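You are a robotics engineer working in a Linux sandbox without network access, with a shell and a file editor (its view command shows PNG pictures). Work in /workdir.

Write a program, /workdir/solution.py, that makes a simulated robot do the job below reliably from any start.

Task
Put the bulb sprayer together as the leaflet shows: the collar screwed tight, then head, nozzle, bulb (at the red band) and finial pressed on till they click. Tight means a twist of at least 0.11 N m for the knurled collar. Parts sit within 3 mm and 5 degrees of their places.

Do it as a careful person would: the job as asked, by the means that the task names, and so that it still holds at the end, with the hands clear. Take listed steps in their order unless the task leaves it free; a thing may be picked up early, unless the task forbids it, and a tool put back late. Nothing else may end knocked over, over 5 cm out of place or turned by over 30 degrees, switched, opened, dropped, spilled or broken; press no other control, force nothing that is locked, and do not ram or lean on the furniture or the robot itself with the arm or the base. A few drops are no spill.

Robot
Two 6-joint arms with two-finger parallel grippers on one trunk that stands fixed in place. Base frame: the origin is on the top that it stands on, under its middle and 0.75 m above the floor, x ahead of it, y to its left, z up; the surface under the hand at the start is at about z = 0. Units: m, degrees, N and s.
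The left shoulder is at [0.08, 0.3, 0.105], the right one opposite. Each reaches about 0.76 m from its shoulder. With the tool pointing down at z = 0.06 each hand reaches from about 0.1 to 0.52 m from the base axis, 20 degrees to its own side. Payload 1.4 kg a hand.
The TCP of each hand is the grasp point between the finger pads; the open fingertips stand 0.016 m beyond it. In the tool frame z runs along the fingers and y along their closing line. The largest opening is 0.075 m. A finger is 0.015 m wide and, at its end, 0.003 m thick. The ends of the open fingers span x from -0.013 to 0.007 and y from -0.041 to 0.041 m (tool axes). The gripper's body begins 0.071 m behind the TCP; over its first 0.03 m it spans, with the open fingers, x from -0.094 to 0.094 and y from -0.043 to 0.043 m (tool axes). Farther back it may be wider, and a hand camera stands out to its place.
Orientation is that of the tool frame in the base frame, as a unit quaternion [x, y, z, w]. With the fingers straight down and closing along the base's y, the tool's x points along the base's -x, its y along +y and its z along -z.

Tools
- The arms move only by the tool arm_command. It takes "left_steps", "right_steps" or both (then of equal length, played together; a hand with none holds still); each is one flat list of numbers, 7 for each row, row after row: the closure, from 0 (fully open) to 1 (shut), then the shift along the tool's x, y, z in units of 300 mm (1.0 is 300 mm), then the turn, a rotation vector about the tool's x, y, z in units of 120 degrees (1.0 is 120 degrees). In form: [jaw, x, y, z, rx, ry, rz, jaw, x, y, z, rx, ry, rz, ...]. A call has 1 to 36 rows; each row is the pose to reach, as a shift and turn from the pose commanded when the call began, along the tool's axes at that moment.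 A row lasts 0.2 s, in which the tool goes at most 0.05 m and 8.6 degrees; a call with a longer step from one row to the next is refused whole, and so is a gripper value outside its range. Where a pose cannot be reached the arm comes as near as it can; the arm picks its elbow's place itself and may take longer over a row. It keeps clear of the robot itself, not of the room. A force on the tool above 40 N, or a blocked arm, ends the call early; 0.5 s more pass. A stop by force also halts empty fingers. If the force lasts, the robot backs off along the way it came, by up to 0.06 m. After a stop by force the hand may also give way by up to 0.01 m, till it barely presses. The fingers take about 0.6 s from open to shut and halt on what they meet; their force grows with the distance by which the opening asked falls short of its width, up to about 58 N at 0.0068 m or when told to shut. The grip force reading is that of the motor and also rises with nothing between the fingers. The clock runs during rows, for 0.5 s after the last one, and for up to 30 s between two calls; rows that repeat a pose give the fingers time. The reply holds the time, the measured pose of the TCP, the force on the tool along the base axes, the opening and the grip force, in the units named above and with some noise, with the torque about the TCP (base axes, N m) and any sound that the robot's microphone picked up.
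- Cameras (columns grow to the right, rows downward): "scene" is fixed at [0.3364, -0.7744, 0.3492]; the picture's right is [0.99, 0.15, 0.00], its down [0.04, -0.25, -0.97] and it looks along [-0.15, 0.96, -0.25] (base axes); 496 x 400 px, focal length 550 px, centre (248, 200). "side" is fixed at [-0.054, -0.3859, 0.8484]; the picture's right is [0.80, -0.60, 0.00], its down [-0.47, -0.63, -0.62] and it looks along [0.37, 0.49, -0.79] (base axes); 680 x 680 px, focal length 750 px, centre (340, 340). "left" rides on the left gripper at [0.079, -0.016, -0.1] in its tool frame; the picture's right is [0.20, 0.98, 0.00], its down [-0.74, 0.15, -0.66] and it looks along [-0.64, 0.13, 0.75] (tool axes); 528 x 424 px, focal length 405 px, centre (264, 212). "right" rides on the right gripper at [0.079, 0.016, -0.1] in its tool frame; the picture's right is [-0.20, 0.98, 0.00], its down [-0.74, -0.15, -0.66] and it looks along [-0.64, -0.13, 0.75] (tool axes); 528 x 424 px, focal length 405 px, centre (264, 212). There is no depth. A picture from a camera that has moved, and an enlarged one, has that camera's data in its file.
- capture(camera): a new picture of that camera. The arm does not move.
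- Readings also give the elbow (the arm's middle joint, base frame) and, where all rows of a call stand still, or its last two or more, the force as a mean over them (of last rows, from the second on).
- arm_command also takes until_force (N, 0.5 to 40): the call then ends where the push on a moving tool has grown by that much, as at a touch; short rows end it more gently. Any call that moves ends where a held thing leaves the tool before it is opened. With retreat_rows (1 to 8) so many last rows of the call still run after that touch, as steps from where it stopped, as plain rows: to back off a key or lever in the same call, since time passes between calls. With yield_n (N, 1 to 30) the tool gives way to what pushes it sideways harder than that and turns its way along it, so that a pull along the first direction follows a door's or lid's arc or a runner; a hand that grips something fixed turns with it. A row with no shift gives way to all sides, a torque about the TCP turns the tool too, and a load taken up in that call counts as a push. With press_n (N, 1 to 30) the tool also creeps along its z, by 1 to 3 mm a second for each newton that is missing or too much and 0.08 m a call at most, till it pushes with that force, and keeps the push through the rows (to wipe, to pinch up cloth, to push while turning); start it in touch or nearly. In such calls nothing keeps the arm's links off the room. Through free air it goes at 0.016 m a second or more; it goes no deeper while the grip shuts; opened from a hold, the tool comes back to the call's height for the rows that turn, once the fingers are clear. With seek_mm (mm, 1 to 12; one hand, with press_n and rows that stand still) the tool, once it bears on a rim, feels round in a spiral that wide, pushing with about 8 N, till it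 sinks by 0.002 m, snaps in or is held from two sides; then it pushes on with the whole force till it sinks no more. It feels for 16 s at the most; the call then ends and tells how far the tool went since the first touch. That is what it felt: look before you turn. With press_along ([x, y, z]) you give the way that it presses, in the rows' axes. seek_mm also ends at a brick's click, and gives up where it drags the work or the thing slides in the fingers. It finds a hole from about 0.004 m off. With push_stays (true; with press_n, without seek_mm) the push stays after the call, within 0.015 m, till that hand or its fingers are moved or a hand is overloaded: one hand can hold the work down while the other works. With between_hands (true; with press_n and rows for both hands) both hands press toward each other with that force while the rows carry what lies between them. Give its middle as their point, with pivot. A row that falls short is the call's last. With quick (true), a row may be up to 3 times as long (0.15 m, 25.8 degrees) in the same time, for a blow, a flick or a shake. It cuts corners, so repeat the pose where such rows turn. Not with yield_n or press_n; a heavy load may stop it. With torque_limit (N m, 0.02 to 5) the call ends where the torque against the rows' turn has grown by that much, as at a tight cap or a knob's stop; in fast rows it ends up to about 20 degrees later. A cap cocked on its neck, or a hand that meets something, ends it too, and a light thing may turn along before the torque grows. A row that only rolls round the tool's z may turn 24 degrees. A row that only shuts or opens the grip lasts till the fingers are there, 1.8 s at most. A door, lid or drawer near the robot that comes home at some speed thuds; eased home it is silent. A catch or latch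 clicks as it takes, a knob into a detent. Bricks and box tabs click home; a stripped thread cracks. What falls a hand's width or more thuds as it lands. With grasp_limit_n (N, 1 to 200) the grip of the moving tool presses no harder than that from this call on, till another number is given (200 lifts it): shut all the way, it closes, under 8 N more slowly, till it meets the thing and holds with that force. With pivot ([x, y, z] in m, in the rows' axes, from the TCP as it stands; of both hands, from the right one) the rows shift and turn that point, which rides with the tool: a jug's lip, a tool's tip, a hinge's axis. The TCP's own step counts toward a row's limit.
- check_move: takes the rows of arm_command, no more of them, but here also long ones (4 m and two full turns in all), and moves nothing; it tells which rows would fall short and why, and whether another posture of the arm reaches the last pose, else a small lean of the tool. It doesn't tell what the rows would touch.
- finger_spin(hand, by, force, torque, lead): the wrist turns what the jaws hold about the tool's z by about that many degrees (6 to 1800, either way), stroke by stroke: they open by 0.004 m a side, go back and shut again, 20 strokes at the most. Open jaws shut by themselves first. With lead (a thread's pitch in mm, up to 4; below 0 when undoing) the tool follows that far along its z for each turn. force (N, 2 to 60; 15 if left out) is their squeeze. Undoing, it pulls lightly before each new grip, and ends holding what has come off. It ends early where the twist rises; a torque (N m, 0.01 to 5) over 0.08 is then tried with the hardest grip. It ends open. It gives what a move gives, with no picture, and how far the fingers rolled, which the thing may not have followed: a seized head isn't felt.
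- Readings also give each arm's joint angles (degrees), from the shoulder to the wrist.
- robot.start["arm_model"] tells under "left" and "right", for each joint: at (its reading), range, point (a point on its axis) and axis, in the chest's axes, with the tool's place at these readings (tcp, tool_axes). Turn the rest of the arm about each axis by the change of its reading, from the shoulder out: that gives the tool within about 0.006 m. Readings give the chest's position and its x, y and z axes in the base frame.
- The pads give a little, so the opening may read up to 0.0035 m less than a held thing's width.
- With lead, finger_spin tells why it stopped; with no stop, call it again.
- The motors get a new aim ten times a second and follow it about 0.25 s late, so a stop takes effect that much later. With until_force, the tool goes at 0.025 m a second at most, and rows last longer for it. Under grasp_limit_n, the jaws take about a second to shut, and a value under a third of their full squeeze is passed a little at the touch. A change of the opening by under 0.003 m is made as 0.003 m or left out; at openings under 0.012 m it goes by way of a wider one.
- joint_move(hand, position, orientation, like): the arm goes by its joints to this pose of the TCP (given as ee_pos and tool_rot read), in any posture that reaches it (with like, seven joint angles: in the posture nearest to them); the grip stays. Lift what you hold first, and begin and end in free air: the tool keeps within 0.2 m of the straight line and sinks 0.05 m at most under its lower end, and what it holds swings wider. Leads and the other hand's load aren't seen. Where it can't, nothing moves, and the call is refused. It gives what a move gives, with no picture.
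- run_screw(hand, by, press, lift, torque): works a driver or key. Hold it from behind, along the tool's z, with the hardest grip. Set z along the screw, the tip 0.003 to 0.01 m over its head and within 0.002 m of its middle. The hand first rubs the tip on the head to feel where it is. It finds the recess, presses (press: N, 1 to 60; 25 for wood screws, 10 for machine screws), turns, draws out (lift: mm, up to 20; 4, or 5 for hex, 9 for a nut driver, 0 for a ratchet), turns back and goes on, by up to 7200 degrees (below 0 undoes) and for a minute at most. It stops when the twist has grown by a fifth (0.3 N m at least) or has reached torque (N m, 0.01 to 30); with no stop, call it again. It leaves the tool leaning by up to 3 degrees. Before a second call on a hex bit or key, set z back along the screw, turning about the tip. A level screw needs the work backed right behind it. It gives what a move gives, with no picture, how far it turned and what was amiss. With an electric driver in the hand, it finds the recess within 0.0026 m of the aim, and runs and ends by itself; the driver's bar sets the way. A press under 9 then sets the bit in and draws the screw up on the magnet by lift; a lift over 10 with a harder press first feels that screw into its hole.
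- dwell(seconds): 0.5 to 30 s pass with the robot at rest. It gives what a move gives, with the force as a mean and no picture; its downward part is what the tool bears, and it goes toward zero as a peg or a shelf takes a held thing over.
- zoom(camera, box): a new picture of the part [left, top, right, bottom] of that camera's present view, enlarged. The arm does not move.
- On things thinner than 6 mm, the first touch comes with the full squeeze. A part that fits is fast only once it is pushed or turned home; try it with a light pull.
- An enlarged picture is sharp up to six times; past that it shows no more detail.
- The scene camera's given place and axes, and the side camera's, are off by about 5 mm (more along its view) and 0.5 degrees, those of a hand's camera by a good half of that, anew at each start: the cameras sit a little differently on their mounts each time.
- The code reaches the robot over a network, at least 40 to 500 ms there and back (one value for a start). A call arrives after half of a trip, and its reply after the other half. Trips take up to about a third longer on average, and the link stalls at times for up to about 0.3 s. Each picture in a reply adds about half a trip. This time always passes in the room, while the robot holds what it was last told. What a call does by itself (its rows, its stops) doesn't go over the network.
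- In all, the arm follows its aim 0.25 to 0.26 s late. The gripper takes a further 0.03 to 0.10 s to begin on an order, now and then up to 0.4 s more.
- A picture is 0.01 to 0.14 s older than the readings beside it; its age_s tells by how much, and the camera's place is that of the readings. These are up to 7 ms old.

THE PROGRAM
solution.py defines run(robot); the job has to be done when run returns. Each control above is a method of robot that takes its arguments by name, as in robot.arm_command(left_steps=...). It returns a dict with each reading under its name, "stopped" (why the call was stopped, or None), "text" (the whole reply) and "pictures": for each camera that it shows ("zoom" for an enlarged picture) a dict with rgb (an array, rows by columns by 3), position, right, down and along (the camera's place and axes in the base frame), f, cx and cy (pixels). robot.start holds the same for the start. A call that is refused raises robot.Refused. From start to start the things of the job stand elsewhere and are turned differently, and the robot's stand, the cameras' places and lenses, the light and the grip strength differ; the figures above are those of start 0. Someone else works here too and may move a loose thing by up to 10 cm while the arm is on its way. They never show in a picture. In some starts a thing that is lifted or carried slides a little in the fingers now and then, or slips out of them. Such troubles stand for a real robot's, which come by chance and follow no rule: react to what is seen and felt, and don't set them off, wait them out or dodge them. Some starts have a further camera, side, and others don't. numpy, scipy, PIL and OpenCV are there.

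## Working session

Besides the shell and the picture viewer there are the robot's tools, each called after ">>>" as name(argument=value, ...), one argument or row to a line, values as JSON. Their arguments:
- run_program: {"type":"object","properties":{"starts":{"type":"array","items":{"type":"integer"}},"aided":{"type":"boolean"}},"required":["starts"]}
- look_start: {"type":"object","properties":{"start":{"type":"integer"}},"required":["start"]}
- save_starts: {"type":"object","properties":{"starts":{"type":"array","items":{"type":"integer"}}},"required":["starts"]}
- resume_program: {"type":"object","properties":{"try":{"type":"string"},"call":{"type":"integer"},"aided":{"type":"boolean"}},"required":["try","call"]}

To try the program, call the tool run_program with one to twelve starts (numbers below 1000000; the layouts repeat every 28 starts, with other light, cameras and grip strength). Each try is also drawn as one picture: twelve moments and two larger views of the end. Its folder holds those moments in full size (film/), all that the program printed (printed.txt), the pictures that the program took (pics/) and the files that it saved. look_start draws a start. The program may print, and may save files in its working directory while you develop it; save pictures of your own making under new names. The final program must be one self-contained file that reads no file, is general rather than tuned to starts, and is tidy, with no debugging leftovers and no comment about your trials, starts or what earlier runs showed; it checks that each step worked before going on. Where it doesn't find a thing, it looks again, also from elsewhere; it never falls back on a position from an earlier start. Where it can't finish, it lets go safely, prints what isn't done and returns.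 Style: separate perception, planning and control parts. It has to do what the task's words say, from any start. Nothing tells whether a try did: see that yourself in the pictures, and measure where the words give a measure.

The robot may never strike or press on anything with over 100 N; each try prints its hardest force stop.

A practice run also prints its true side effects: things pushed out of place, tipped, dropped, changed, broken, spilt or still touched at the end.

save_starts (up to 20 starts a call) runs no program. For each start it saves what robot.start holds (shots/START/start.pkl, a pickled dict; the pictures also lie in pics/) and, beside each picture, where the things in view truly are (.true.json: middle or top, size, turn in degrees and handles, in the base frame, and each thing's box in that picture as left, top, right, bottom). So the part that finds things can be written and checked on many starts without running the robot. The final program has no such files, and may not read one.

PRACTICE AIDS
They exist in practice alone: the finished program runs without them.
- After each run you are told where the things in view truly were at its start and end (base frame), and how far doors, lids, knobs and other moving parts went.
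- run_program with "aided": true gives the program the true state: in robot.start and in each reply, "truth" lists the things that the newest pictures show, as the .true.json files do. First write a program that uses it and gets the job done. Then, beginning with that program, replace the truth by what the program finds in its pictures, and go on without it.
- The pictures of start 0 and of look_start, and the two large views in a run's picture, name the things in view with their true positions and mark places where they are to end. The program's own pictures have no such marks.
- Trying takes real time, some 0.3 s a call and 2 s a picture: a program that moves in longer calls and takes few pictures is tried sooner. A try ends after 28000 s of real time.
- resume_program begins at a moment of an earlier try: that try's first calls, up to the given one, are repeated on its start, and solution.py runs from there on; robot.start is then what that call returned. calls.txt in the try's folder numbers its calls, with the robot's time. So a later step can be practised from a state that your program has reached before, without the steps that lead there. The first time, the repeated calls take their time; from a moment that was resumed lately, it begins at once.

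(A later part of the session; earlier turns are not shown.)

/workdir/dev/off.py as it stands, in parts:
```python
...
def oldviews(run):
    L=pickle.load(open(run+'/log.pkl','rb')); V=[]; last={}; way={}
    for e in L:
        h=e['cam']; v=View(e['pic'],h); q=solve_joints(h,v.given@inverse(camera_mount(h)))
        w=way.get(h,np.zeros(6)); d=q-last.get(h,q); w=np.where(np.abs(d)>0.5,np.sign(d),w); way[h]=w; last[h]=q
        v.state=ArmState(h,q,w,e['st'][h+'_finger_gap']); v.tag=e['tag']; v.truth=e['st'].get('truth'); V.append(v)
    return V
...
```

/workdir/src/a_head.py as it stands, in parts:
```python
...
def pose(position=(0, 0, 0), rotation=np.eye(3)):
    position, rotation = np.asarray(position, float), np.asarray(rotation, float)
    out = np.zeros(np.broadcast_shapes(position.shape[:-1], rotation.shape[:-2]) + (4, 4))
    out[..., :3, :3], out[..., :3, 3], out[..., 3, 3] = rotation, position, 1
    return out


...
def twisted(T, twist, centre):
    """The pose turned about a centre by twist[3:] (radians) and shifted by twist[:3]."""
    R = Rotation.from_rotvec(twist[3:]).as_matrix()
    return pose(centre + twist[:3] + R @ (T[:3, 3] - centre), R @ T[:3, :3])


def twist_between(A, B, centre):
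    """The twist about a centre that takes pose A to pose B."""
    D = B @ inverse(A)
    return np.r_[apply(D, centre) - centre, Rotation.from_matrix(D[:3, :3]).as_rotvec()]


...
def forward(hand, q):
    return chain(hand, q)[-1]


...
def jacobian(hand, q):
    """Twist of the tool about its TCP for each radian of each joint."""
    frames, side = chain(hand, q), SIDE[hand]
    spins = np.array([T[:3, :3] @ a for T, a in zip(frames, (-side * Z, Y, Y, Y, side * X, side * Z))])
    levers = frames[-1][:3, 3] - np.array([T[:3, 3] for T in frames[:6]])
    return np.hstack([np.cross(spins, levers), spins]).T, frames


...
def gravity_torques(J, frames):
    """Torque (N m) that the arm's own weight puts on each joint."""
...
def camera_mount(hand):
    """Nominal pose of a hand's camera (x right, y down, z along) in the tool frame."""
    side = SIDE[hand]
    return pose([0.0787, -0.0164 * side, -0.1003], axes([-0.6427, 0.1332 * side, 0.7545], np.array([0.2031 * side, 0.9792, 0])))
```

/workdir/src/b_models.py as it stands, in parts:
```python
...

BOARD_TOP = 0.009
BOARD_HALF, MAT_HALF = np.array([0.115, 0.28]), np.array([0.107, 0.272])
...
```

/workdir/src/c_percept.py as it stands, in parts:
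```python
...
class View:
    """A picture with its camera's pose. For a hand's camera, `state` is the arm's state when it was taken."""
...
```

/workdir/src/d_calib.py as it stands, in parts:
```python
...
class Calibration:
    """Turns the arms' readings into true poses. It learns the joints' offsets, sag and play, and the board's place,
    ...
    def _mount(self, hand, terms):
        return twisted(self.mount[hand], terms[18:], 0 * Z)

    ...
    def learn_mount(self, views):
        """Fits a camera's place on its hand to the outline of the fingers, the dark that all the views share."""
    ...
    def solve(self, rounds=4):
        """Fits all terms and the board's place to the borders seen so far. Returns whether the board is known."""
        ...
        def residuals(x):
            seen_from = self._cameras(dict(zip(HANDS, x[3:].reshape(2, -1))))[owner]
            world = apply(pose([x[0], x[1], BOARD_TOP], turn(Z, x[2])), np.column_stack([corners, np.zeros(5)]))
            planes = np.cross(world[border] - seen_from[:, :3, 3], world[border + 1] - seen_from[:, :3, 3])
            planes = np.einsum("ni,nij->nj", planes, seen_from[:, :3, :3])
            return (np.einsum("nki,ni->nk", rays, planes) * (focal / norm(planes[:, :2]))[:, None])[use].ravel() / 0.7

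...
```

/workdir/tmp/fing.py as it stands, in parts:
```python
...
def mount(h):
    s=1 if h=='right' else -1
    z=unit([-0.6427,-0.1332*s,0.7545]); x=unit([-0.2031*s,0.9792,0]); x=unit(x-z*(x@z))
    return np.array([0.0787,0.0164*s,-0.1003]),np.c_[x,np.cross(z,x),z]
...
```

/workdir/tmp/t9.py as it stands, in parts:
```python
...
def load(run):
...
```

```bash
cd /workdir; cat > tmp/t12.py <<'EOF'
exec(open('dev/off.py').read())
for run in ['runs/007_start0','runs/007_start9','runs/008_start2','runs/008_start12']:
  L=pickle.load(open(run+'/log.pkl','rb'))
  for h in HANDS:
    E=[]
    for e in L:
        if e['cam']!=h or e['tag']!='cal': continue
        st=e['st']
        T=pose(st[h+'_ee_pos'],Rotation.from_quat(st[h+'_tool_rot']).as_matrix()); v=View(e['pic'])
        tw=twist_between(camera_mount(h),inverse(T)@v.given,camera_mount(h)[:3,3])
        q=np.delete(st[h+'_joint angles'],2); t2=twist_between(forward(h,q),T,T[:3,3])
        E.append(np.r_[tw[:3]*1000,np.degrees(tw[3:]),t2[:3]*1000,np.degrees(t2[3:])])
    print(run,h,np.mean(E,0).round(2),np.std(E,0).round(2))
print({k:v for k,v in L[0]['pic'].items() if k!='rgb'},{k:v for k,v in L[0]['st'].items() if k!='truth'})
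print({k:v for k,v in L[1]['pic'].items() if k!='rgb'})
EOF
python3 tmp/t12.py
```

```text
runs/007_start0 left [-0.04  0.07  0.42  0.02 -0.   -0.04 -0.01 -0.05 -0.    0.01  0.   -0.01] [0.21 0.28 0.17 0.05 0.06 0.06 0.23 0.15 0.17 0.05 0.05 0.06]
runs/007_start0 right [ 0.05  0.08 -0.4   0.01 -0.   -0.03  0.    0.02 -0.    0.01 -0.    0.01] [0.48 0.51 0.26 0.07 0.06 0.08 0.21 0.16 0.18 0.06 0.07 0.07]
runs/007_start9 left [-0.12  0.23  0.49  0.06 -0.06 -0.07 -0.04 -0.08 -0.1   0.02  0.01 -0.02] [0.27 0.28 0.26 0.07 0.06 0.09 0.2  0.16 0.2  0.05 0.07 0.05]
runs/007_start9 right [ 0.28 -0.24 -0.6   0.02 -0.01 -0.1  -0.03  0.05 -0.07  0.   -0.01  0.  ] [0.36 0.51 0.25 0.07 0.05 0.07 0.18 0.18 0.17 0.06 0.05 0.05]
runs/008_start2 left [-0.05  0.14  0.61 -0.01 -0.04  0.04  0.   -0.14  0.07 -0.   -0.01 -0.01] [0.26 0.24 0.15 0.04 0.05 0.06 0.19 0.18 0.2  0.04 0.05 0.05]
runs/008_start2 right [ 0.24 -0.16 -0.94  0.01 -0.03  0.01  0.01 -0.05 -0.06 -0.02  0.   -0.01] [0.41 0.67 0.21 0.06 0.07 0.1  0.17 0.13 0.18 0.06 0.06 0.05]
runs/008_start12 left [ 0.04 -0.08  0.41 -0.03 -0.06 -0.    0.07  0.09 -0.05 -0.   -0.01  0.01] [0.19 0.17 0.22 0.06 0.06 0.07 0.17 0.18 0.16 0.04 0.05 0.06]
runs/008_start12 right [-0.23  0.17 -0.44  0.04 -0.08 -0.03  0.07  0.13  0.01  0.02 -0.02 -0.01] [0.58 0.5  0.17 0.07 0.06 0.05 0.12 0.11 0.11 0.03 0.05 0.06]
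{'position': array([0.0192, 0.1253, 0.1882]), 'right': array([0.3602, 0.8714, 0.3332]), 'down': array([ 0.2989, -0.4461,  0.8436]), 'along': array([ 0.8837, -0.2044, -0.4212]), 'f': 405.4, 'cx': 264.0, 'cy': 212.0, 'age_s': 0.107} {'stopped': None, 'time_s': 3.1, 'left_ee_pos': [0.1312, 0.1015, 0.1299], 'left_tool_rot': [0.316, 0.914, 0.147, 0.206], 'left_ft_force': [0.3, -4.6, 1.8], 'left_ft_torque': [0.06, 0.07, -0.03], 'left_finger_gap': 0.075, 'left_gripper_force': 0.0, 'left_joint angles': [84.4, -2.9, 0.0, 108.4, 80.5, 118.7, 47.9], 'left_elbow': [0.0608, 0.294, 0.3691], 'right_ee_pos': [0.3984, -0.2975, 0.1314], 'right_tool_rot': [0.003, 1.0, 0.002, 0.002], 'right_ft_force': [0.4, 0.6, -0.7], 'right_ft_torque': [-0.01, 0.02, 0.01], 'right_finger_gap': 0.075, 'right_gripper_force': 0.2, 'right_joint angles': [0.2, 24.9, 0.0, 72.7, 82.2, 89.7, 0.5], 'right_elbow': [0.1909, -0.299, 0.345], 'chest position': [0.0, 0.0001, 0.1049], 'chest axes': [[1.0, 0.0, 0.0], [0.0, 1.0, 0.0], [0.0, 0.0, 1.0]], 'arm_model': {'left': {'at': [0.22, 24.89, 0.0, 72.56, 82.34, 89.67, 0.42], 'range': [[-148.0, 173.0], [-88.0, 118.0], [0.0, 0.0], [2.0, 175.0], [-88.0, 88.0], [2.0, 178.0], [-118.0, 118.0]], 'point': [[0.06, 0.3, -0.0409], [0.08, 0.2999, 0.0], [0.08, 0.2999, 0.0], [0.1911, 0.2995, 0.2395], [0.4418, 0.2985, 0.2673], [0.4816, 0.2984, 0.1934], [0.4422, 0.2984, 0.158]], 'axis': [[0.0, 0.0, -1.0], [0.0038, 1.0, 0.0], [0.0, 0.0, 0.0], [0.0038, 1.0, 0.0], [0.0038, 1.0, 0.0], [1.0, -0.0038, 0.0038], [-0.0038, 0.0058, 1.0]], 'slides': [False, False, False, False, False, False, False], 'tcp': [0.3987, 0.2974, 0.0268], 'tool_axes': [[-1.0, -0.0035, -0.0038], [-0.0035, 1.0, -0.0059], [0.0038, -0.0058, -1.0]]}, 'right': {'at': [0.21, 24.88, 0.0, 72.74, 82.22, 89.67, 0.53], 'range': [[-148.0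, 173.0], [-88.0, 118.0], [0.0, 0.0], [2.0, 175.0], [-88.0, 88.0], [2.0, 178.0], [-118.0, 118.0]], 'point': [[0.06, -0.3, -0.0409], [0.08, -0.2999, 0.0], [0.08, -0.2999, 0.0], [0.1911, -0.2995, 0.2395], [0.4418, -0.2986, 0.2665], [0.4816, -0.2985, 0.1926], [0.4421, -0.2984, 0.1572]], 'axis': [[0.0, 0.0, 1.0], [-0.0036, 1.0, 0.0], [0.0, 0.0, 0.0], [-0.0036, 1.0, 0.0], [-0.0036, 1.0, 0.0], [-1.0, -0.0036, -0.0028], [0.0028, 0.0058, -1.0]], 'slides': [False, False, False, False, False, False, False], 'tcp': [0.3985, -0.2974, 0.0261], 'tool_axes': [[-1.0, 0.0056, -0.0027], [0.0056, 1.0, 0.0059], [0.0028, 0.0058, -1.0]]}}, "left joints allow a turn about the tool's z of": [120.0, -70.0]}
{'position': array([0.0192, 0.1254, 0.1881]), 'right': array([0.3602, 0.8714, 0.3332]), 'down': array([ 0.2989, -0.4462,  0.8436]), 'along': array([ 0.8837, -0.2043, -0.4212]), 'f': 872.5, 'cx': 288.8, 'cy': 389.6, 'age_s': 0.103}
```

```bash
cd /workdir; cat > tmp/t12.py <<'EOF'
exec(open('dev/off.py').read())
for run in ['runs/007_start0','runs/008_start2']:
  L=pickle.load(open(run+'/log.pkl','rb'))
  for h in HANDS:
    E=[];A=[];B=[]
    for e in L:
        if e['cam']!=h or e['tag']!='cal': continue
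        st=e['st']
        q=np.delete(st[h+'_joint angles'],2)
        T=pose(st[h+'_ee_pos'],Rotation.from_quat(st[h+'_tool_rot']).as_matrix()); v=View(e['pic'])
        T[:3,:3]=v.given[:3,:3]@camera_mount(h)[:3,:3].T
        d=(v.given[:3,3]-(T@camera_mount(h))[:3,3])*1000
        E.append(np.r_[d,T[:3,:3].T@d]); A.append(np.hstack([np.eye(3),T[:3,:3]])); B.append(d)
    x,*_=np.linalg.lstsq(np.vstack(A),np.concatenate(B),rcond=None)
    print(run,h,np.mean(E,0).round(2),np.std(E,0).round(2),x.round(2),np.std(np.vstack(A)@x-np.concatenate(B)).round(2))
    if run.endswith('2'): print(np.round(E,1))
EOF
python3 tmp/t12.py
```

```text
runs/007_start0 left [-0.13 -0.02 -0.47 -0.04  0.09  0.42] [0.2  0.19 0.18 0.21 0.29 0.15] [-0.19  0.03 -0.21 -0.05  0.08  0.26] 0.18
runs/007_start0 right [-0.09  0.61  0.52  0.03  0.1  -0.41] [0.18 0.19 0.14 0.47 0.53 0.23] [-0.15  0.59  0.75 -0.09 -0.06  0.23] 0.16
runs/008_start2 left [ 0.28  0.04 -0.58 -0.12  0.1   0.56] [0.14 0.17 0.15 0.25 0.26 0.14] [ 0.26  0.04 -0.53 -0.03  0.04  0.05] 0.15
[[ 0.4  0.1 -0.4  0.2  0.3  0.4]
 [ 0.2 -0.1 -0.4  0.3  0.1  0.4]
 [ 0.3 -0.2 -0.5 -0.2 -0.2  0.6]
 [ 0.3  0.1 -0.5  0.1  0.3  0.5]
 [ 0.3  0.1 -0.4 -0.3  0.   0.3]
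 [ 0.2  0.2 -0.9 -0.6  0.1  0.8]
 [ 0.4  0.  -0.7 -0.1 -0.3  0.7]
 [ 0.   0.4 -0.7  0.2 -0.3  0.8]
 [ 0.2 -0.  -0.6 -0.3 -0.   0.6]
 [ 0.5 -0.3 -0.5 -0.5  0.   0.5]
 [ 0.6 -0.2 -0.7 -0.1  0.7  0.6]
 [ 0.1  0.  -0.6 -0.2  0.   0.6]
 [ 0.2  0.1 -0.8 -0.1  0.2  0.8]
 [ 0.4  0.1 -0.4 -0.3  0.1  0.4]
 [ 0.2  0.3 -0.5  0.1  0.4  0.5]]
runs/008_start2 right [-0.64 -0.53  0.89  0.2  -0.2  -0.98] [0.28 0.17 0.14 0.37 0.63 0.18] [-0.79 -0.55  1.52 -0.04 -0.11  0.67] 0.18
[[-0.5 -0.4  1.1  0.1  0.3 -1.2]
 [-0.6 -0.6  1.   0.5 -0.5 -1.1]
 [-0.9 -0.4  1.   0.5  0.8 -1. ]
 [-1.1 -0.6  0.8  0.5 -1.2 -0.7]
 [-0.5 -0.5  0.9  0.4  0.6 -0.9]
 [-1.  -0.3  1.   0.6 -0.4 -1.2]
 [-0.7 -0.8  0.9 -0.5 -0.8 -1. ]
 [-0.3 -0.3  0.8 -0.1 -0.1 -0.9]
 [-0.2 -0.7  0.7 -0.3 -0.6 -0.7]]
```

```bash
cd /workdir; cat > tmp/t13.py <<'EOF'
exec(open('dev/off.py').read())
BOARD={0:(0.266,0.021,1),9:(0.263,0,0),12:(0.267,0.007,0),2:(0.263,0,0)}
def run_fit(C,c0,extra,show=True):
    # extra: list of names
    class Cal(Calibration):
        pass
    sig={'base':[5*MM]*3,'tilt':np.radians([0.5,0.5]),'len':[2*MM]*3,'mount':[3*MM]*3+list(np.radians([0.5]*3)),'skew':np.radians([0.5]*3)}
    n=sum(len(sig[e]) for e in extra)
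    def levers(state):
        J,fr=jacobian(state.hand,state.q); T=fr[-1]; cols=[J,J*gravity_torques(J,fr),J*state.way]
        def rot(a,p): return np.r_[np.cross(a,T[:3,3]-p),a]
        for e in extra:
            if e=='base': cols.append(np.eye(6)[:,:3])
            if e=='tilt': cols.append(np.column_stack([rot(X,BASE[state.hand]),rot(Y,BASE[state.hand])]))
            if e=='len': cols.append(np.column_stack([np.r_[a,0,0,0] for a in (fr[1][:3,2],fr[2][:3,0],fr[3][:3,2])]))
            if e=='skew': cols.append(np.column_stack([rot(fr[1][:3,2],fr[1][:3,3]),rot(fr[1][:3,0],fr[1][:3,3]),rot(fr[2][:3,0],fr[2][:3,3])]))
            if e=='mount': cols.append(np.block([[T[:3,:3],np.zeros((3,3))],[np.zeros((3,3)),T[:3,:3]]]))
        return T,np.hstack(cols)
    Cal.MEAN=np.r_[Calibration.MEAN[:18],np.zeros(n),Calibration.MEAN[18:]]
    Cal.SIGMA=np.r_[Calibration.SIGMA[:18],np.concatenate([sig[e] for e in extra]) if extra else [],Calibration.SIGMA[18:]]
    Cal._levers=staticmethod(levers)
    Cal._mount=lambda s,h,t: twisted(s.mount[h],t[-6:],0*Z)
    def cams(self,terms):
        mounts = {hand: self._mount(hand, terms[hand]) for hand in HANDS}
        twists = np.array([levers @ terms[hand][:-6] for hand, _, levers, _, _ in self.sights])
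        read = np.array([sight[1] for sight in self.sights])
        tools = pose(read[:, :3, 3] + twists[:, :3], Rotation.from_rotvec(twists[:, 3:]).as_matrix() @ read[:, :3, :3])
        return tools @ np.array([mounts[sight[0]] for sight in self.sights])
    Cal._cameras=cams
    c=Cal(); c.mount=c0.mount
    for v,s in zip(C,c0.S):
        if s: c.sights.append((v.hand,*levers(v.state),s[3],s[4]))
    c.solve(6); print('  ',extra,c.board.round(4),'misfit %.3f'%c.misfit)
    if show:
      for h in HANDS:
        x=c.terms[h]; sc=np.where(Cal.SIGMA>0.006,57.3,1000); sc[:18]=57.3; sc[-3:]=57.3; print('       ',(x*sc)[:6].round(2),(x*sc)[7:11].round(2),(x*sc)[18:-6].round(2),(x*sc)[-6:].round(2))
for run in ['runs/007_start0','runs/007_start9','runs/007_start12','runs/008_start2']:
    C=[v for v in oldviews(run) if v.tag=='cal']; c0=Calibration(); c0.S=[]
    for h in HANDS: c0.learn_mount([v for v in C if v.hand==h][:8])
    for v in C: k=len(c0.sights); c0.add(v); c0.S.append(c0.sights[-1] if len(c0.sights)>k else None)
    print(run,BOARD[int(run.split('start')[1])])
    for ex in ([],['base'],['base','tilt'],['base','len'],['base','mount'],['base','skew']): run_fit(C,c0,ex,ex in ([],['base'],['base','mount']))
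EOF
python3 tmp/t13.py
```

```text
runs/007_start0 (0.266, 0.021, 1)
   [] [0.266  0.019  0.3874] misfit 0.467
        [ 1.22 -0.37 -1.3  -0.78  1.54  1.71] [0.11 0.22 0.46 1.66] [] [-0.15 -0.16 -0.02  0.04 -0.39  0.03]
        [-0.56 -0.39 -0.34  0.47  0.02  0.01] [0.19 0.05 0.66 0.85] [] [-0.06  0.04  0.29 -0.1  -0.45 -0.03]
   ['base'] [0.2659 0.02   0.6873] misfit 0.486
        [ 0.93 -0.25 -1.11 -1.06  1.55  1.71] [0.1  0.22 0.52 1.64] [-1.73  0.27  1.32] [-0.17 -0.14  0.03  0.06 -0.38  0.01]
        [-0.24 -0.35 -0.51  0.64 -0.01  0.01] [0.18 0.05 0.62 0.77] [ 1.74 -0.31 -0.77] [-0.07  0.03  0.28 -0.09 -0.45 -0.02]
   ['base', 'tilt'] [0.2664 0.0205 0.7872] misfit 0.342
   ['base', 'len'] [0.2664 0.0194 0.5394] misfit 0.467
   ['base', 'mount'] [0.2664 0.0201 0.7093] misfit 0.457
        [ 0.9  -0.28 -1.17 -1.06  1.55  1.42] [0.1  0.23 0.55 1.68] [-1.52  0.29  1.43 -0.25 -0.48  0.31  0.02 -0.27 -0.2 ] [-0.02 -0.   -0.    0.01 -0.1  -0.08]
        [-0.25 -0.14 -0.95  0.76  0.04 -0.02] [0.17 0.08 0.84 1.73] [ 1.5  -0.32  1.51 -0.2   0.18  3.26 -0.05 -0.34 -0.01] [ 0.   -0.01  0.03 -0.04 -0.12  0.02]
   ['base', 'skew'] [0.2659 0.0197 0.6045] misfit 0.463
runs/007_start9 (0.263, 0, 0)
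   [] [ 0.2627  0.001  -0.061 ] misfit 0.614
        [-0.25 -0.17 -0.75  0.14 -0.18  0.43] [0.18 0.12 0.65 1.46] [] [ 0.25 -0.35 -0.01  0.18 -0.25  0.26]
        [-0.96 -0.83 -0.13 -0.52 -2.39  1.17] [0.27 0.1  0.67 1.39] [] [-0.32 -0.03  0.19 -0.17 -0.43  0.11]
   ['base'] [0.263  0.001  0.0896] misfit 0.484
        [-0.27  0.49 -0.97 -0.28 -0.24  0.54] [0.12 0.16 0.56 1.1 ] [-1.47  2.03  1.64] [ 0.17 -0.31  0.2   0.23 -0.24  0.2 ]
        [-0.72 -0.47 -0.44 -0.31 -2.54  1.31] [0.22 0.1  0.6  0.92] [ 1.48 -2.08 -0.79] [-0.22  0.02  0.23 -0.13 -0.43  0.09]
   ['base', 'tilt'] [0.2633 0.0014 0.106 ] misfit 0.306
   ['base', 'len'] [0.2635 0.0009 0.1458] misfit 0.501
   ['base', 'mount'] [0.2635 0.001  0.0725] misfit 0.463
        [-0.27  0.61 -1.14 -0.24 -0.22  0.31] [0.11 0.17 0.68 1.47] [-1.33  2.02  2.74  0.28 -0.75  1.71  0.13 -0.2  -0.03] [ 0.01 -0.01  0.02  0.05 -0.09 -0.02]
        [-0.78 -0.48 -0.82 -0.18 -2.51  1.14] [0.22 0.14 0.78 1.73] [ 1.31 -2.07  0.54 -0.68  0.17  2.47 -0.04 -0.26  0.17] [ 0.04  0.01  0.06 -0.08 -0.11  0.07]
   ['base', 'skew'] [0.2632 0.0009 0.0598] misfit 0.491
runs/007_start12 (0.267, 0.007, 0)
   [] [0.2645 0.0106 0.8507] misfit 0.413
        [ 0.26 -0.23 -0.48  1.28  2.66  2.48] [0.06 0.09 0.5  1.77] [] [-0.18 -0.12  0.02  0.02 -0.42 -0.03]
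        [ 0.1  -0.51 -0.32 -0.31 -1.75 -0.49] [0.17 0.1  0.66 1.45] [] [-0.5  -0.02  0.19 -0.11 -0.36  0.03]
   ['base'] [0.2644 0.0094 0.5442] misfit 0.382
        [ 0.63 -0.06 -0.72  1.3   2.64  2.48] [0.05 0.11 0.45 1.63] [ 1.4   0.92 -0.34] [-0.27 -0.06  0.04  0.03 -0.42 -0.08]
        [-0.14 -0.43 -0.75  0.06 -1.81 -0.46] [0.16 0.1  0.56 1.15] [-1.36 -0.95 -1.85] [-0.59 -0.04  0.17 -0.11 -0.36  0.05]
   ['base', 'tilt'] [0.2648 0.0093 0.5485] misfit 0.317
   ['base', 'len'] [0.2648 0.0093 0.545 ] misfit 0.338
   ['base', 'mount'] [0.2645 0.0095 0.5861] misfit 0.376
        [ 0.58 -0.12 -0.78  1.3   2.64  2.13] [0.05 0.12 0.49 1.72] [ 1.17  1.01 -0.18 -0.45 -0.3   0.41 -0.02 -0.28 -0.31] [-0.01 -0.    0.    0.04 -0.11 -0.1 ]
        [-0.09 -0.73 -0.99  0.15 -1.8  -0.35] [0.17 0.15 0.72 1.83] [-1.19 -1.05 -1.1  -1.35 -0.09  1.9  -0.08 -0.15 -0.05] [-0.02  0.02  0.03 -0.04 -0.05  0.  ]
   ['base', 'skew'] [0.2644 0.0094 0.5403] misfit 0.377
runs/008_start2 (0.263, 0, 0)
   [] [ 0.2583 -0.0074 -1.718 ] misfit 0.550
        [ 1.76 -1.36  0.07 -1.71 -0.62 -1.43] [0.11 0.13 0.12 1.27] [] [-0.34 -0.3   0.04 -0.15 -0.19  0.33]
        [-1.28 -0.01  0.67  2.07  0.54 -1.82] [ 0.01 -0.03  0.4   0.84] [] [-0.21 -0.03  0.11 -0.14 -0.15 -0.06]
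   ['base'] [ 0.2592 -0.0059 -0.9803] misfit 0.442
        [ 0.88 -0.85  0.19 -2.35 -0.54 -1.45] [0.08 0.21 0.34 1.09] [-3.64 -1.9   4.03] [-0.19 -0.3   0.1  -0.08 -0.22  0.32]
        [-1.02  0.35 -0.51  3.34  0.58 -2.11] [ 0.03 -0.07  0.39  1.36] [ 3.64  1.96 -4.27] [-0.17  0.04  0.07 -0.12 -0.26 -0.13]
   ['base', 'tilt'] [ 0.2591 -0.0055 -0.9943] misfit 0.302
   ['base', 'len'] [ 0.2595 -0.0061 -0.9668] misfit 0.403
   ['base', 'mount'] [ 0.2593 -0.006  -1.029 ] misfit 0.413
        [ 0.86 -0.95 -0.02 -2.03 -0.57 -1.51] [0.11 0.2  0.35 1.53] [-3.38 -1.69  4.8  -0.6  -0.57  2.2  -0.11 -0.11  0.24] [-0.01 -0.    0.02 -0.06 -0.06  0.09]
        [-1.01  0.13 -0.79  3.42  0.62 -1.84] [ 0.03 -0.01  0.54  1.61] [ 3.39  1.71 -3.45 -0.6   0.05  2.23 -0.06 -0.16 -0.27] [-0.01 -0.01  0.02 -0.01 -0.05 -0.08]
   ['base', 'skew'] [ 0.2593 -0.0059 -1.0327] misfit 0.296
```

```bash
cd /workdir; sed -i 's/for ex in (\[\],.*/for ex in (["base","tilt"],["base","tilt","mount"],["base","tilt","len"],["base","tilt","skew"]): run_fit(C,c0,ex,len(ex)==2)/; s/sc=np.where(Cal.SIGMA>0.006,57.3,1000)/sc=np.where(Cal.SIGMA>0.0051,57.3,1000)/' tmp/t13.py; python3 tmp/t13.py
```

```text
runs/007_start0 (0.266, 0.021, 1)
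   ['base', 'tilt'] [0.2664 0.0205 0.7872] misfit 0.342
        [ 0.89  0.13 -0.67 -1.08  1.37  1.78] [0.07 0.14 0.44 1.59] [-1.65  0.68  0.56  0.01 -0.62] [-0.51 -0.06 -0.01  0.07 -0.36 -0.05]
        [-0.22  0.47 -0.15  0.32 -0.31  0.07] [0.06 0.04 0.58 0.6 ] [ 1.7  -0.7  -1.44 -0.19 -1.04] [-0.52  0.09  0.17  0.03 -0.37 -0.08]
   ['base', 'tilt', 'mount'] [0.2667 0.0204 0.7803] misfit 0.325
   ['base', 'tilt', 'len'] [0.2668 0.02   0.6511] misfit 0.341
   ['base', 'tilt', 'skew'] [0.2663 0.0206 0.8028] misfit 0.366
runs/007_start9 (0.263, 0, 0)
   ['base', 'tilt'] [0.2633 0.0014 0.106 ] misfit 0.306
        [-0.19  0.84 -0.26 -0.36 -0.51  0.63] [0.06 0.06 0.42 1.15] [-1.02  2.52  0.54  0.13 -0.92] [-0.38 -0.16  0.14  0.21 -0.26  0.09]
        [-0.75  0.39  0.17 -0.61 -2.91  1.46] [0.07 0.04 0.5  0.69] [ 1.08 -2.54 -1.43 -0.23 -1.1 ] [-0.69  0.2   0.08  0.08 -0.35 -0.03]
   ['base', 'tilt', 'mount'] [0.2637 0.0008 0.0015] misfit 0.309
   ['base', 'tilt', 'len'] [0.2637 0.0012 0.1259] misfit 0.274
   ['base', 'tilt', 'skew'] [0.2632 0.0016 0.1945] misfit 0.289
runs/007_start12 (0.267, 0.007, 0)
   ['base', 'tilt'] [0.2648 0.0093 0.5485] misfit 0.317
        [ 0.67  0.18 -0.6   1.31  2.59  2.54] [0.02 0.08 0.41 1.64] [ 1.6   1.16 -0.99 -0.03 -0.31] [-0.41 -0.04  0.04  0.05 -0.4  -0.1 ]
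        [-0.2  -0.16 -0.6   0.01 -1.98 -0.46] [0.1  0.08 0.51 1.03] [-1.53 -1.18 -2.54 -0.16 -0.43] [-0.77 -0.04  0.12 -0.03 -0.33  0.04]
   ['base', 'tilt', 'mount'] [0.2649 0.0094 0.575 ] misfit 0.346
   ['base', 'tilt', 'len'] [0.265  0.0092 0.5505] misfit 0.313
   ['base', 'tilt', 'skew'] [0.2647 0.0095 0.5694] misfit 0.319
runs/008_start2 (0.263, 0, 0)
   ['base', 'tilt'] [ 0.2591 -0.0055 -0.9943] misfit 0.302
        [ 0.95 -0.55  0.66 -2.66 -0.68 -1.53] [0.06 0.2  0.4  1.53] [-3.5  -1.42  4.15  0.13 -0.61] [-0.43 -0.08 -0.    0.04 -0.38  0.17]
        [-1.    0.33  0.08  2.59  0.31 -2.11] [0.03 0.   0.51 1.52] [ 3.54  1.45 -3.18 -0.01 -0.68] [-0.33  0.01  0.04 -0.05 -0.41 -0.12]
   ['base', 'tilt', 'mount'] [ 0.2591 -0.0056 -1.0323] misfit 0.250
   ['base', 'tilt', 'len'] [ 0.2595 -0.006  -1.0416] misfit 0.257
   ['base', 'tilt', 'skew'] [ 0.2593 -0.0055 -1.0274] misfit 0.244
```

```bash
cd /workdir; cp src/d_calib.py /tmp/d_calib.bak; python3 - <<'EOF'
s=open('/workdir/src/d_calib.py').read()
s=s.replace("""            planes = np.cross(world[border] - seen_from[:, :3, 3], world[border + 1] - seen_from[:, :3, 3])
""","""            eyes = seen_from[:, :3, 3] + np.outer(((seen_from[:, :2, 3] - world[border, :2]) * outward[border]).sum(1) > 0, Z * MAT_THICKNESS)
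            planes = np.cross(world[border] - eyes, world[border + 1] - eyes)
""")
open('/workdir/src/d_calib.py','w').write(s)
s=open('/workdir/src/b_models.py').read()
s=s.replace("BOARD_TOP = 0.009","BOARD_TOP, MAT_THICKNESS = 0.009, 0.001")
open('/workdir/src/b_models.py','w').write(s)
EOF
sed -i 's/    for ex in (\["base","tilt"\],.*/    for MAT_THICKNESS,dx in ((0,0),(0.001,0),(0.002,0),(0.001,0.0005),(0.001,-0.0005)): MAT_HALF=np.array([0.107+dx,0.272+dx]); print(MAT_THICKNESS,dx); run_fit(C,c0,["base","tilt"],dx==0 and MAT_THICKNESS>0); run_fit(C,c0,["base"],False)/' tmp/t13.py; python3 tmp/t13.py
```

```text
runs/007_start0 (0.266, 0.021, 1)
0 0
   ['base', 'tilt'] [0.2664 0.0205 0.7872] misfit 0.342
   ['base'] [0.2659 0.02   0.6873] misfit 0.486
0.001 0
   ['base', 'tilt'] [0.2667 0.0205 0.7756] misfit 0.357
        [ 0.89  0.17 -0.76 -1.07  1.37  1.75] [0.06 0.15 0.44 1.6 ] [-1.69  0.8   0.23  0.01 -0.7 ] [-0.44 -0.05 -0.03  0.07 -0.36 -0.06]
        [-0.23  0.52 -0.21  0.4  -0.32  0.1 ] [0.05 0.03 0.58 0.58] [ 1.73 -0.82 -2.1  -0.18 -1.11] [-0.48  0.11  0.17  0.04 -0.36 -0.09]
   ['base'] [0.2661 0.0201 0.6804] misfit 0.525
0.002 0
   ['base', 'tilt'] [0.267  0.0206 0.7642] misfit 0.372
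        [ 0.88  0.2  -0.84 -1.07  1.36  1.73] [0.06 0.16 0.44 1.61] [-1.73  0.9  -0.09  0.01 -0.78] [-0.37 -0.03 -0.04  0.07 -0.35 -0.06]
        [-0.24  0.57 -0.28  0.48 -0.33  0.12] [0.05 0.02 0.58 0.57] [ 1.76 -0.93 -2.74 -0.18 -1.18] [-0.44  0.13  0.18  0.05 -0.36 -0.11]
   ['base'] [0.2663 0.0201 0.6716] misfit 0.527
0.001 0.0005
   ['base', 'tilt'] [0.2673 0.0206 0.7599] misfit 0.375
   ['base'] [0.2667 0.0201 0.6718] misfit 0.517
0.001 -0.0005
   ['base', 'tilt'] [0.266  0.0205 0.7901] misfit 0.354
   ['base'] [0.2656 0.02   0.6834] misfit 0.488
runs/007_start9 (0.263, 0, 0)
0 0
   ['base', 'tilt'] [0.2633 0.0014 0.106 ] misfit 0.306
   ['base'] [0.263  0.001  0.0896] misfit 0.484
0.001 0
   ['base', 'tilt'] [0.2636 0.0014 0.0961] misfit 0.311
        [-0.2   0.88 -0.33 -0.36 -0.52  0.61] [0.06 0.07 0.42 1.15] [-1.07  2.62  0.21  0.12 -1.02] [-0.32 -0.15  0.13  0.2  -0.25  0.09]
        [-0.76  0.43  0.11 -0.55 -2.92  1.48] [0.07 0.03 0.5  0.67] [ 1.11 -2.64 -1.94 -0.22 -1.16] [-0.65  0.22  0.09  0.09 -0.35 -0.05]
   ['base'] [0.2631 0.001  0.0817] misfit 0.490
0.002 0
   ['base', 'tilt'] [0.2639 0.0014 0.0886] misfit 0.307
        [-0.21  0.93 -0.39 -0.36 -0.53  0.6 ] [0.06 0.08 0.42 1.15] [-1.13  2.71 -0.11  0.11 -1.12] [-0.26 -0.14  0.12  0.2  -0.24  0.08]
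        [-0.77  0.48  0.05 -0.49 -2.93  1.5 ] [0.07 0.02 0.51 0.66] [ 1.16 -2.73 -2.44 -0.22 -1.22] [-0.62  0.24  0.09  0.1  -0.35 -0.06]
   ['base'] [0.2632 0.001  0.0725] misfit 0.506
0.001 0.0005
   ['base', 'tilt'] [0.2642 0.0013 0.0702] misfit 0.306
   ['base'] [0.2638 0.0007 0.0275] misfit 0.539
0.001 -0.0005
   ['base', 'tilt'] [0.263  0.0015 0.1196] misfit 0.327
   ['base'] [0.2626 0.0012 0.0911] misfit 0.496
runs/007_start12 (0.267, 0.007, 0)
0 0
   ['base', 'tilt'] [0.2648 0.0093 0.5485] misfit 0.317
   ['base'] [0.2644 0.0094 0.5442] misfit 0.382
0.001 0
   ['base', 'tilt'] [0.265  0.0093 0.5141] misfit 0.319
        [ 0.69  0.18 -0.68  1.32  2.58  2.52] [0.02 0.09 0.4  1.63] [ 1.7   1.26 -1.28 -0.01 -0.38] [-0.34 -0.03  0.01  0.05 -0.4  -0.1 ]
        [-0.23 -0.12 -0.65  0.06 -1.99 -0.43] [0.1  0.08 0.51 0.99] [-1.65 -1.28 -3.04 -0.15 -0.49] [-0.75 -0.01  0.12 -0.02 -0.32  0.02]
   ['base'] [0.2646 0.0094 0.5144] misfit 0.390
0.002 0
   ['base', 'tilt'] [0.2653 0.0093 0.4857] misfit 0.348
        [ 0.7   0.17 -0.74  1.32  2.57  2.5 ] [0.02 0.1  0.4  1.63] [ 1.76  1.36 -1.54  0.   -0.44] [-0.27 -0.02 -0.01  0.04 -0.4  -0.11]
        [-0.25 -0.09 -0.7   0.11 -2.   -0.4 ] [0.09 0.07 0.52 0.95] [-1.73 -1.37 -3.55 -0.15 -0.55] [-0.73  0.02  0.12 -0.01 -0.32 -0.  ]
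   ['base'] [0.2648 0.0094 0.4938] misfit 0.442
0.001 0.0005
   ['base', 'tilt'] [0.2657 0.0093 0.4913] misfit 0.351
   ['base'] [0.2652 0.0095 0.5069] misfit 0.432
0.001 -0.0005
   ['base', 'tilt'] [0.2644 0.0093 0.537 ] misfit 0.313
   ['base'] [0.2641 0.0093 0.5271] misfit 0.375
runs/008_start2 (0.263, 0, 0)
0 0
   ['base', 'tilt'] [ 0.2591 -0.0055 -0.9943] misfit 0.302
   ['base'] [ 0.2592 -0.0059 -0.9803] misfit 0.442
0.001 0
   ['base', 'tilt'] [ 0.2593 -0.0054 -0.9969] misfit 0.302
        [ 0.94 -0.65  0.58 -2.48 -0.69 -1.5 ] [0.06 0.19 0.38 1.51] [-3.47 -1.34  3.16  0.15 -0.66] [-0.37 -0.14  0.    0.02 -0.37  0.21]
        [-0.99  0.32 -0.01  2.69  0.29 -2.13] [ 0.03 -0.01  0.52  1.49] [ 3.48  1.37 -4.07 -0.03 -0.75] [-0.28 -0.03  0.05 -0.04 -0.41 -0.09]
   ['base'] [ 0.2594 -0.0058 -0.9872] misfit 0.458
0.002 0
   ['base', 'tilt'] [ 0.2595 -0.0053 -1.0027] misfit 0.285
        [ 0.94 -0.75  0.49 -2.29 -0.69 -1.46] [0.06 0.18 0.36 1.49] [-3.42 -1.26  2.18  0.16 -0.7 ] [-0.31 -0.21  0.01 -0.   -0.35  0.26]
        [-0.97  0.29 -0.08  2.77  0.27 -2.14] [ 0.03 -0.02  0.52  1.46] [ 3.41  1.3  -4.9  -0.04 -0.82] [-0.23 -0.07  0.05 -0.03 -0.4  -0.06]
   ['base'] [ 0.2595 -0.0058 -1.01  ] misfit 0.435
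0.001 0.0005
   ['base', 'tilt'] [ 0.2599 -0.0055 -1.0626] misfit 0.276
   ['base'] [ 0.26   -0.006  -1.0649] misfit 0.437
0.001 -0.0005
   ['base', 'tilt'] [ 0.2587 -0.0053 -0.9339] misfit 0.336
   ['base'] [ 0.2588 -0.0057 -0.9265] misfit 0.462
```

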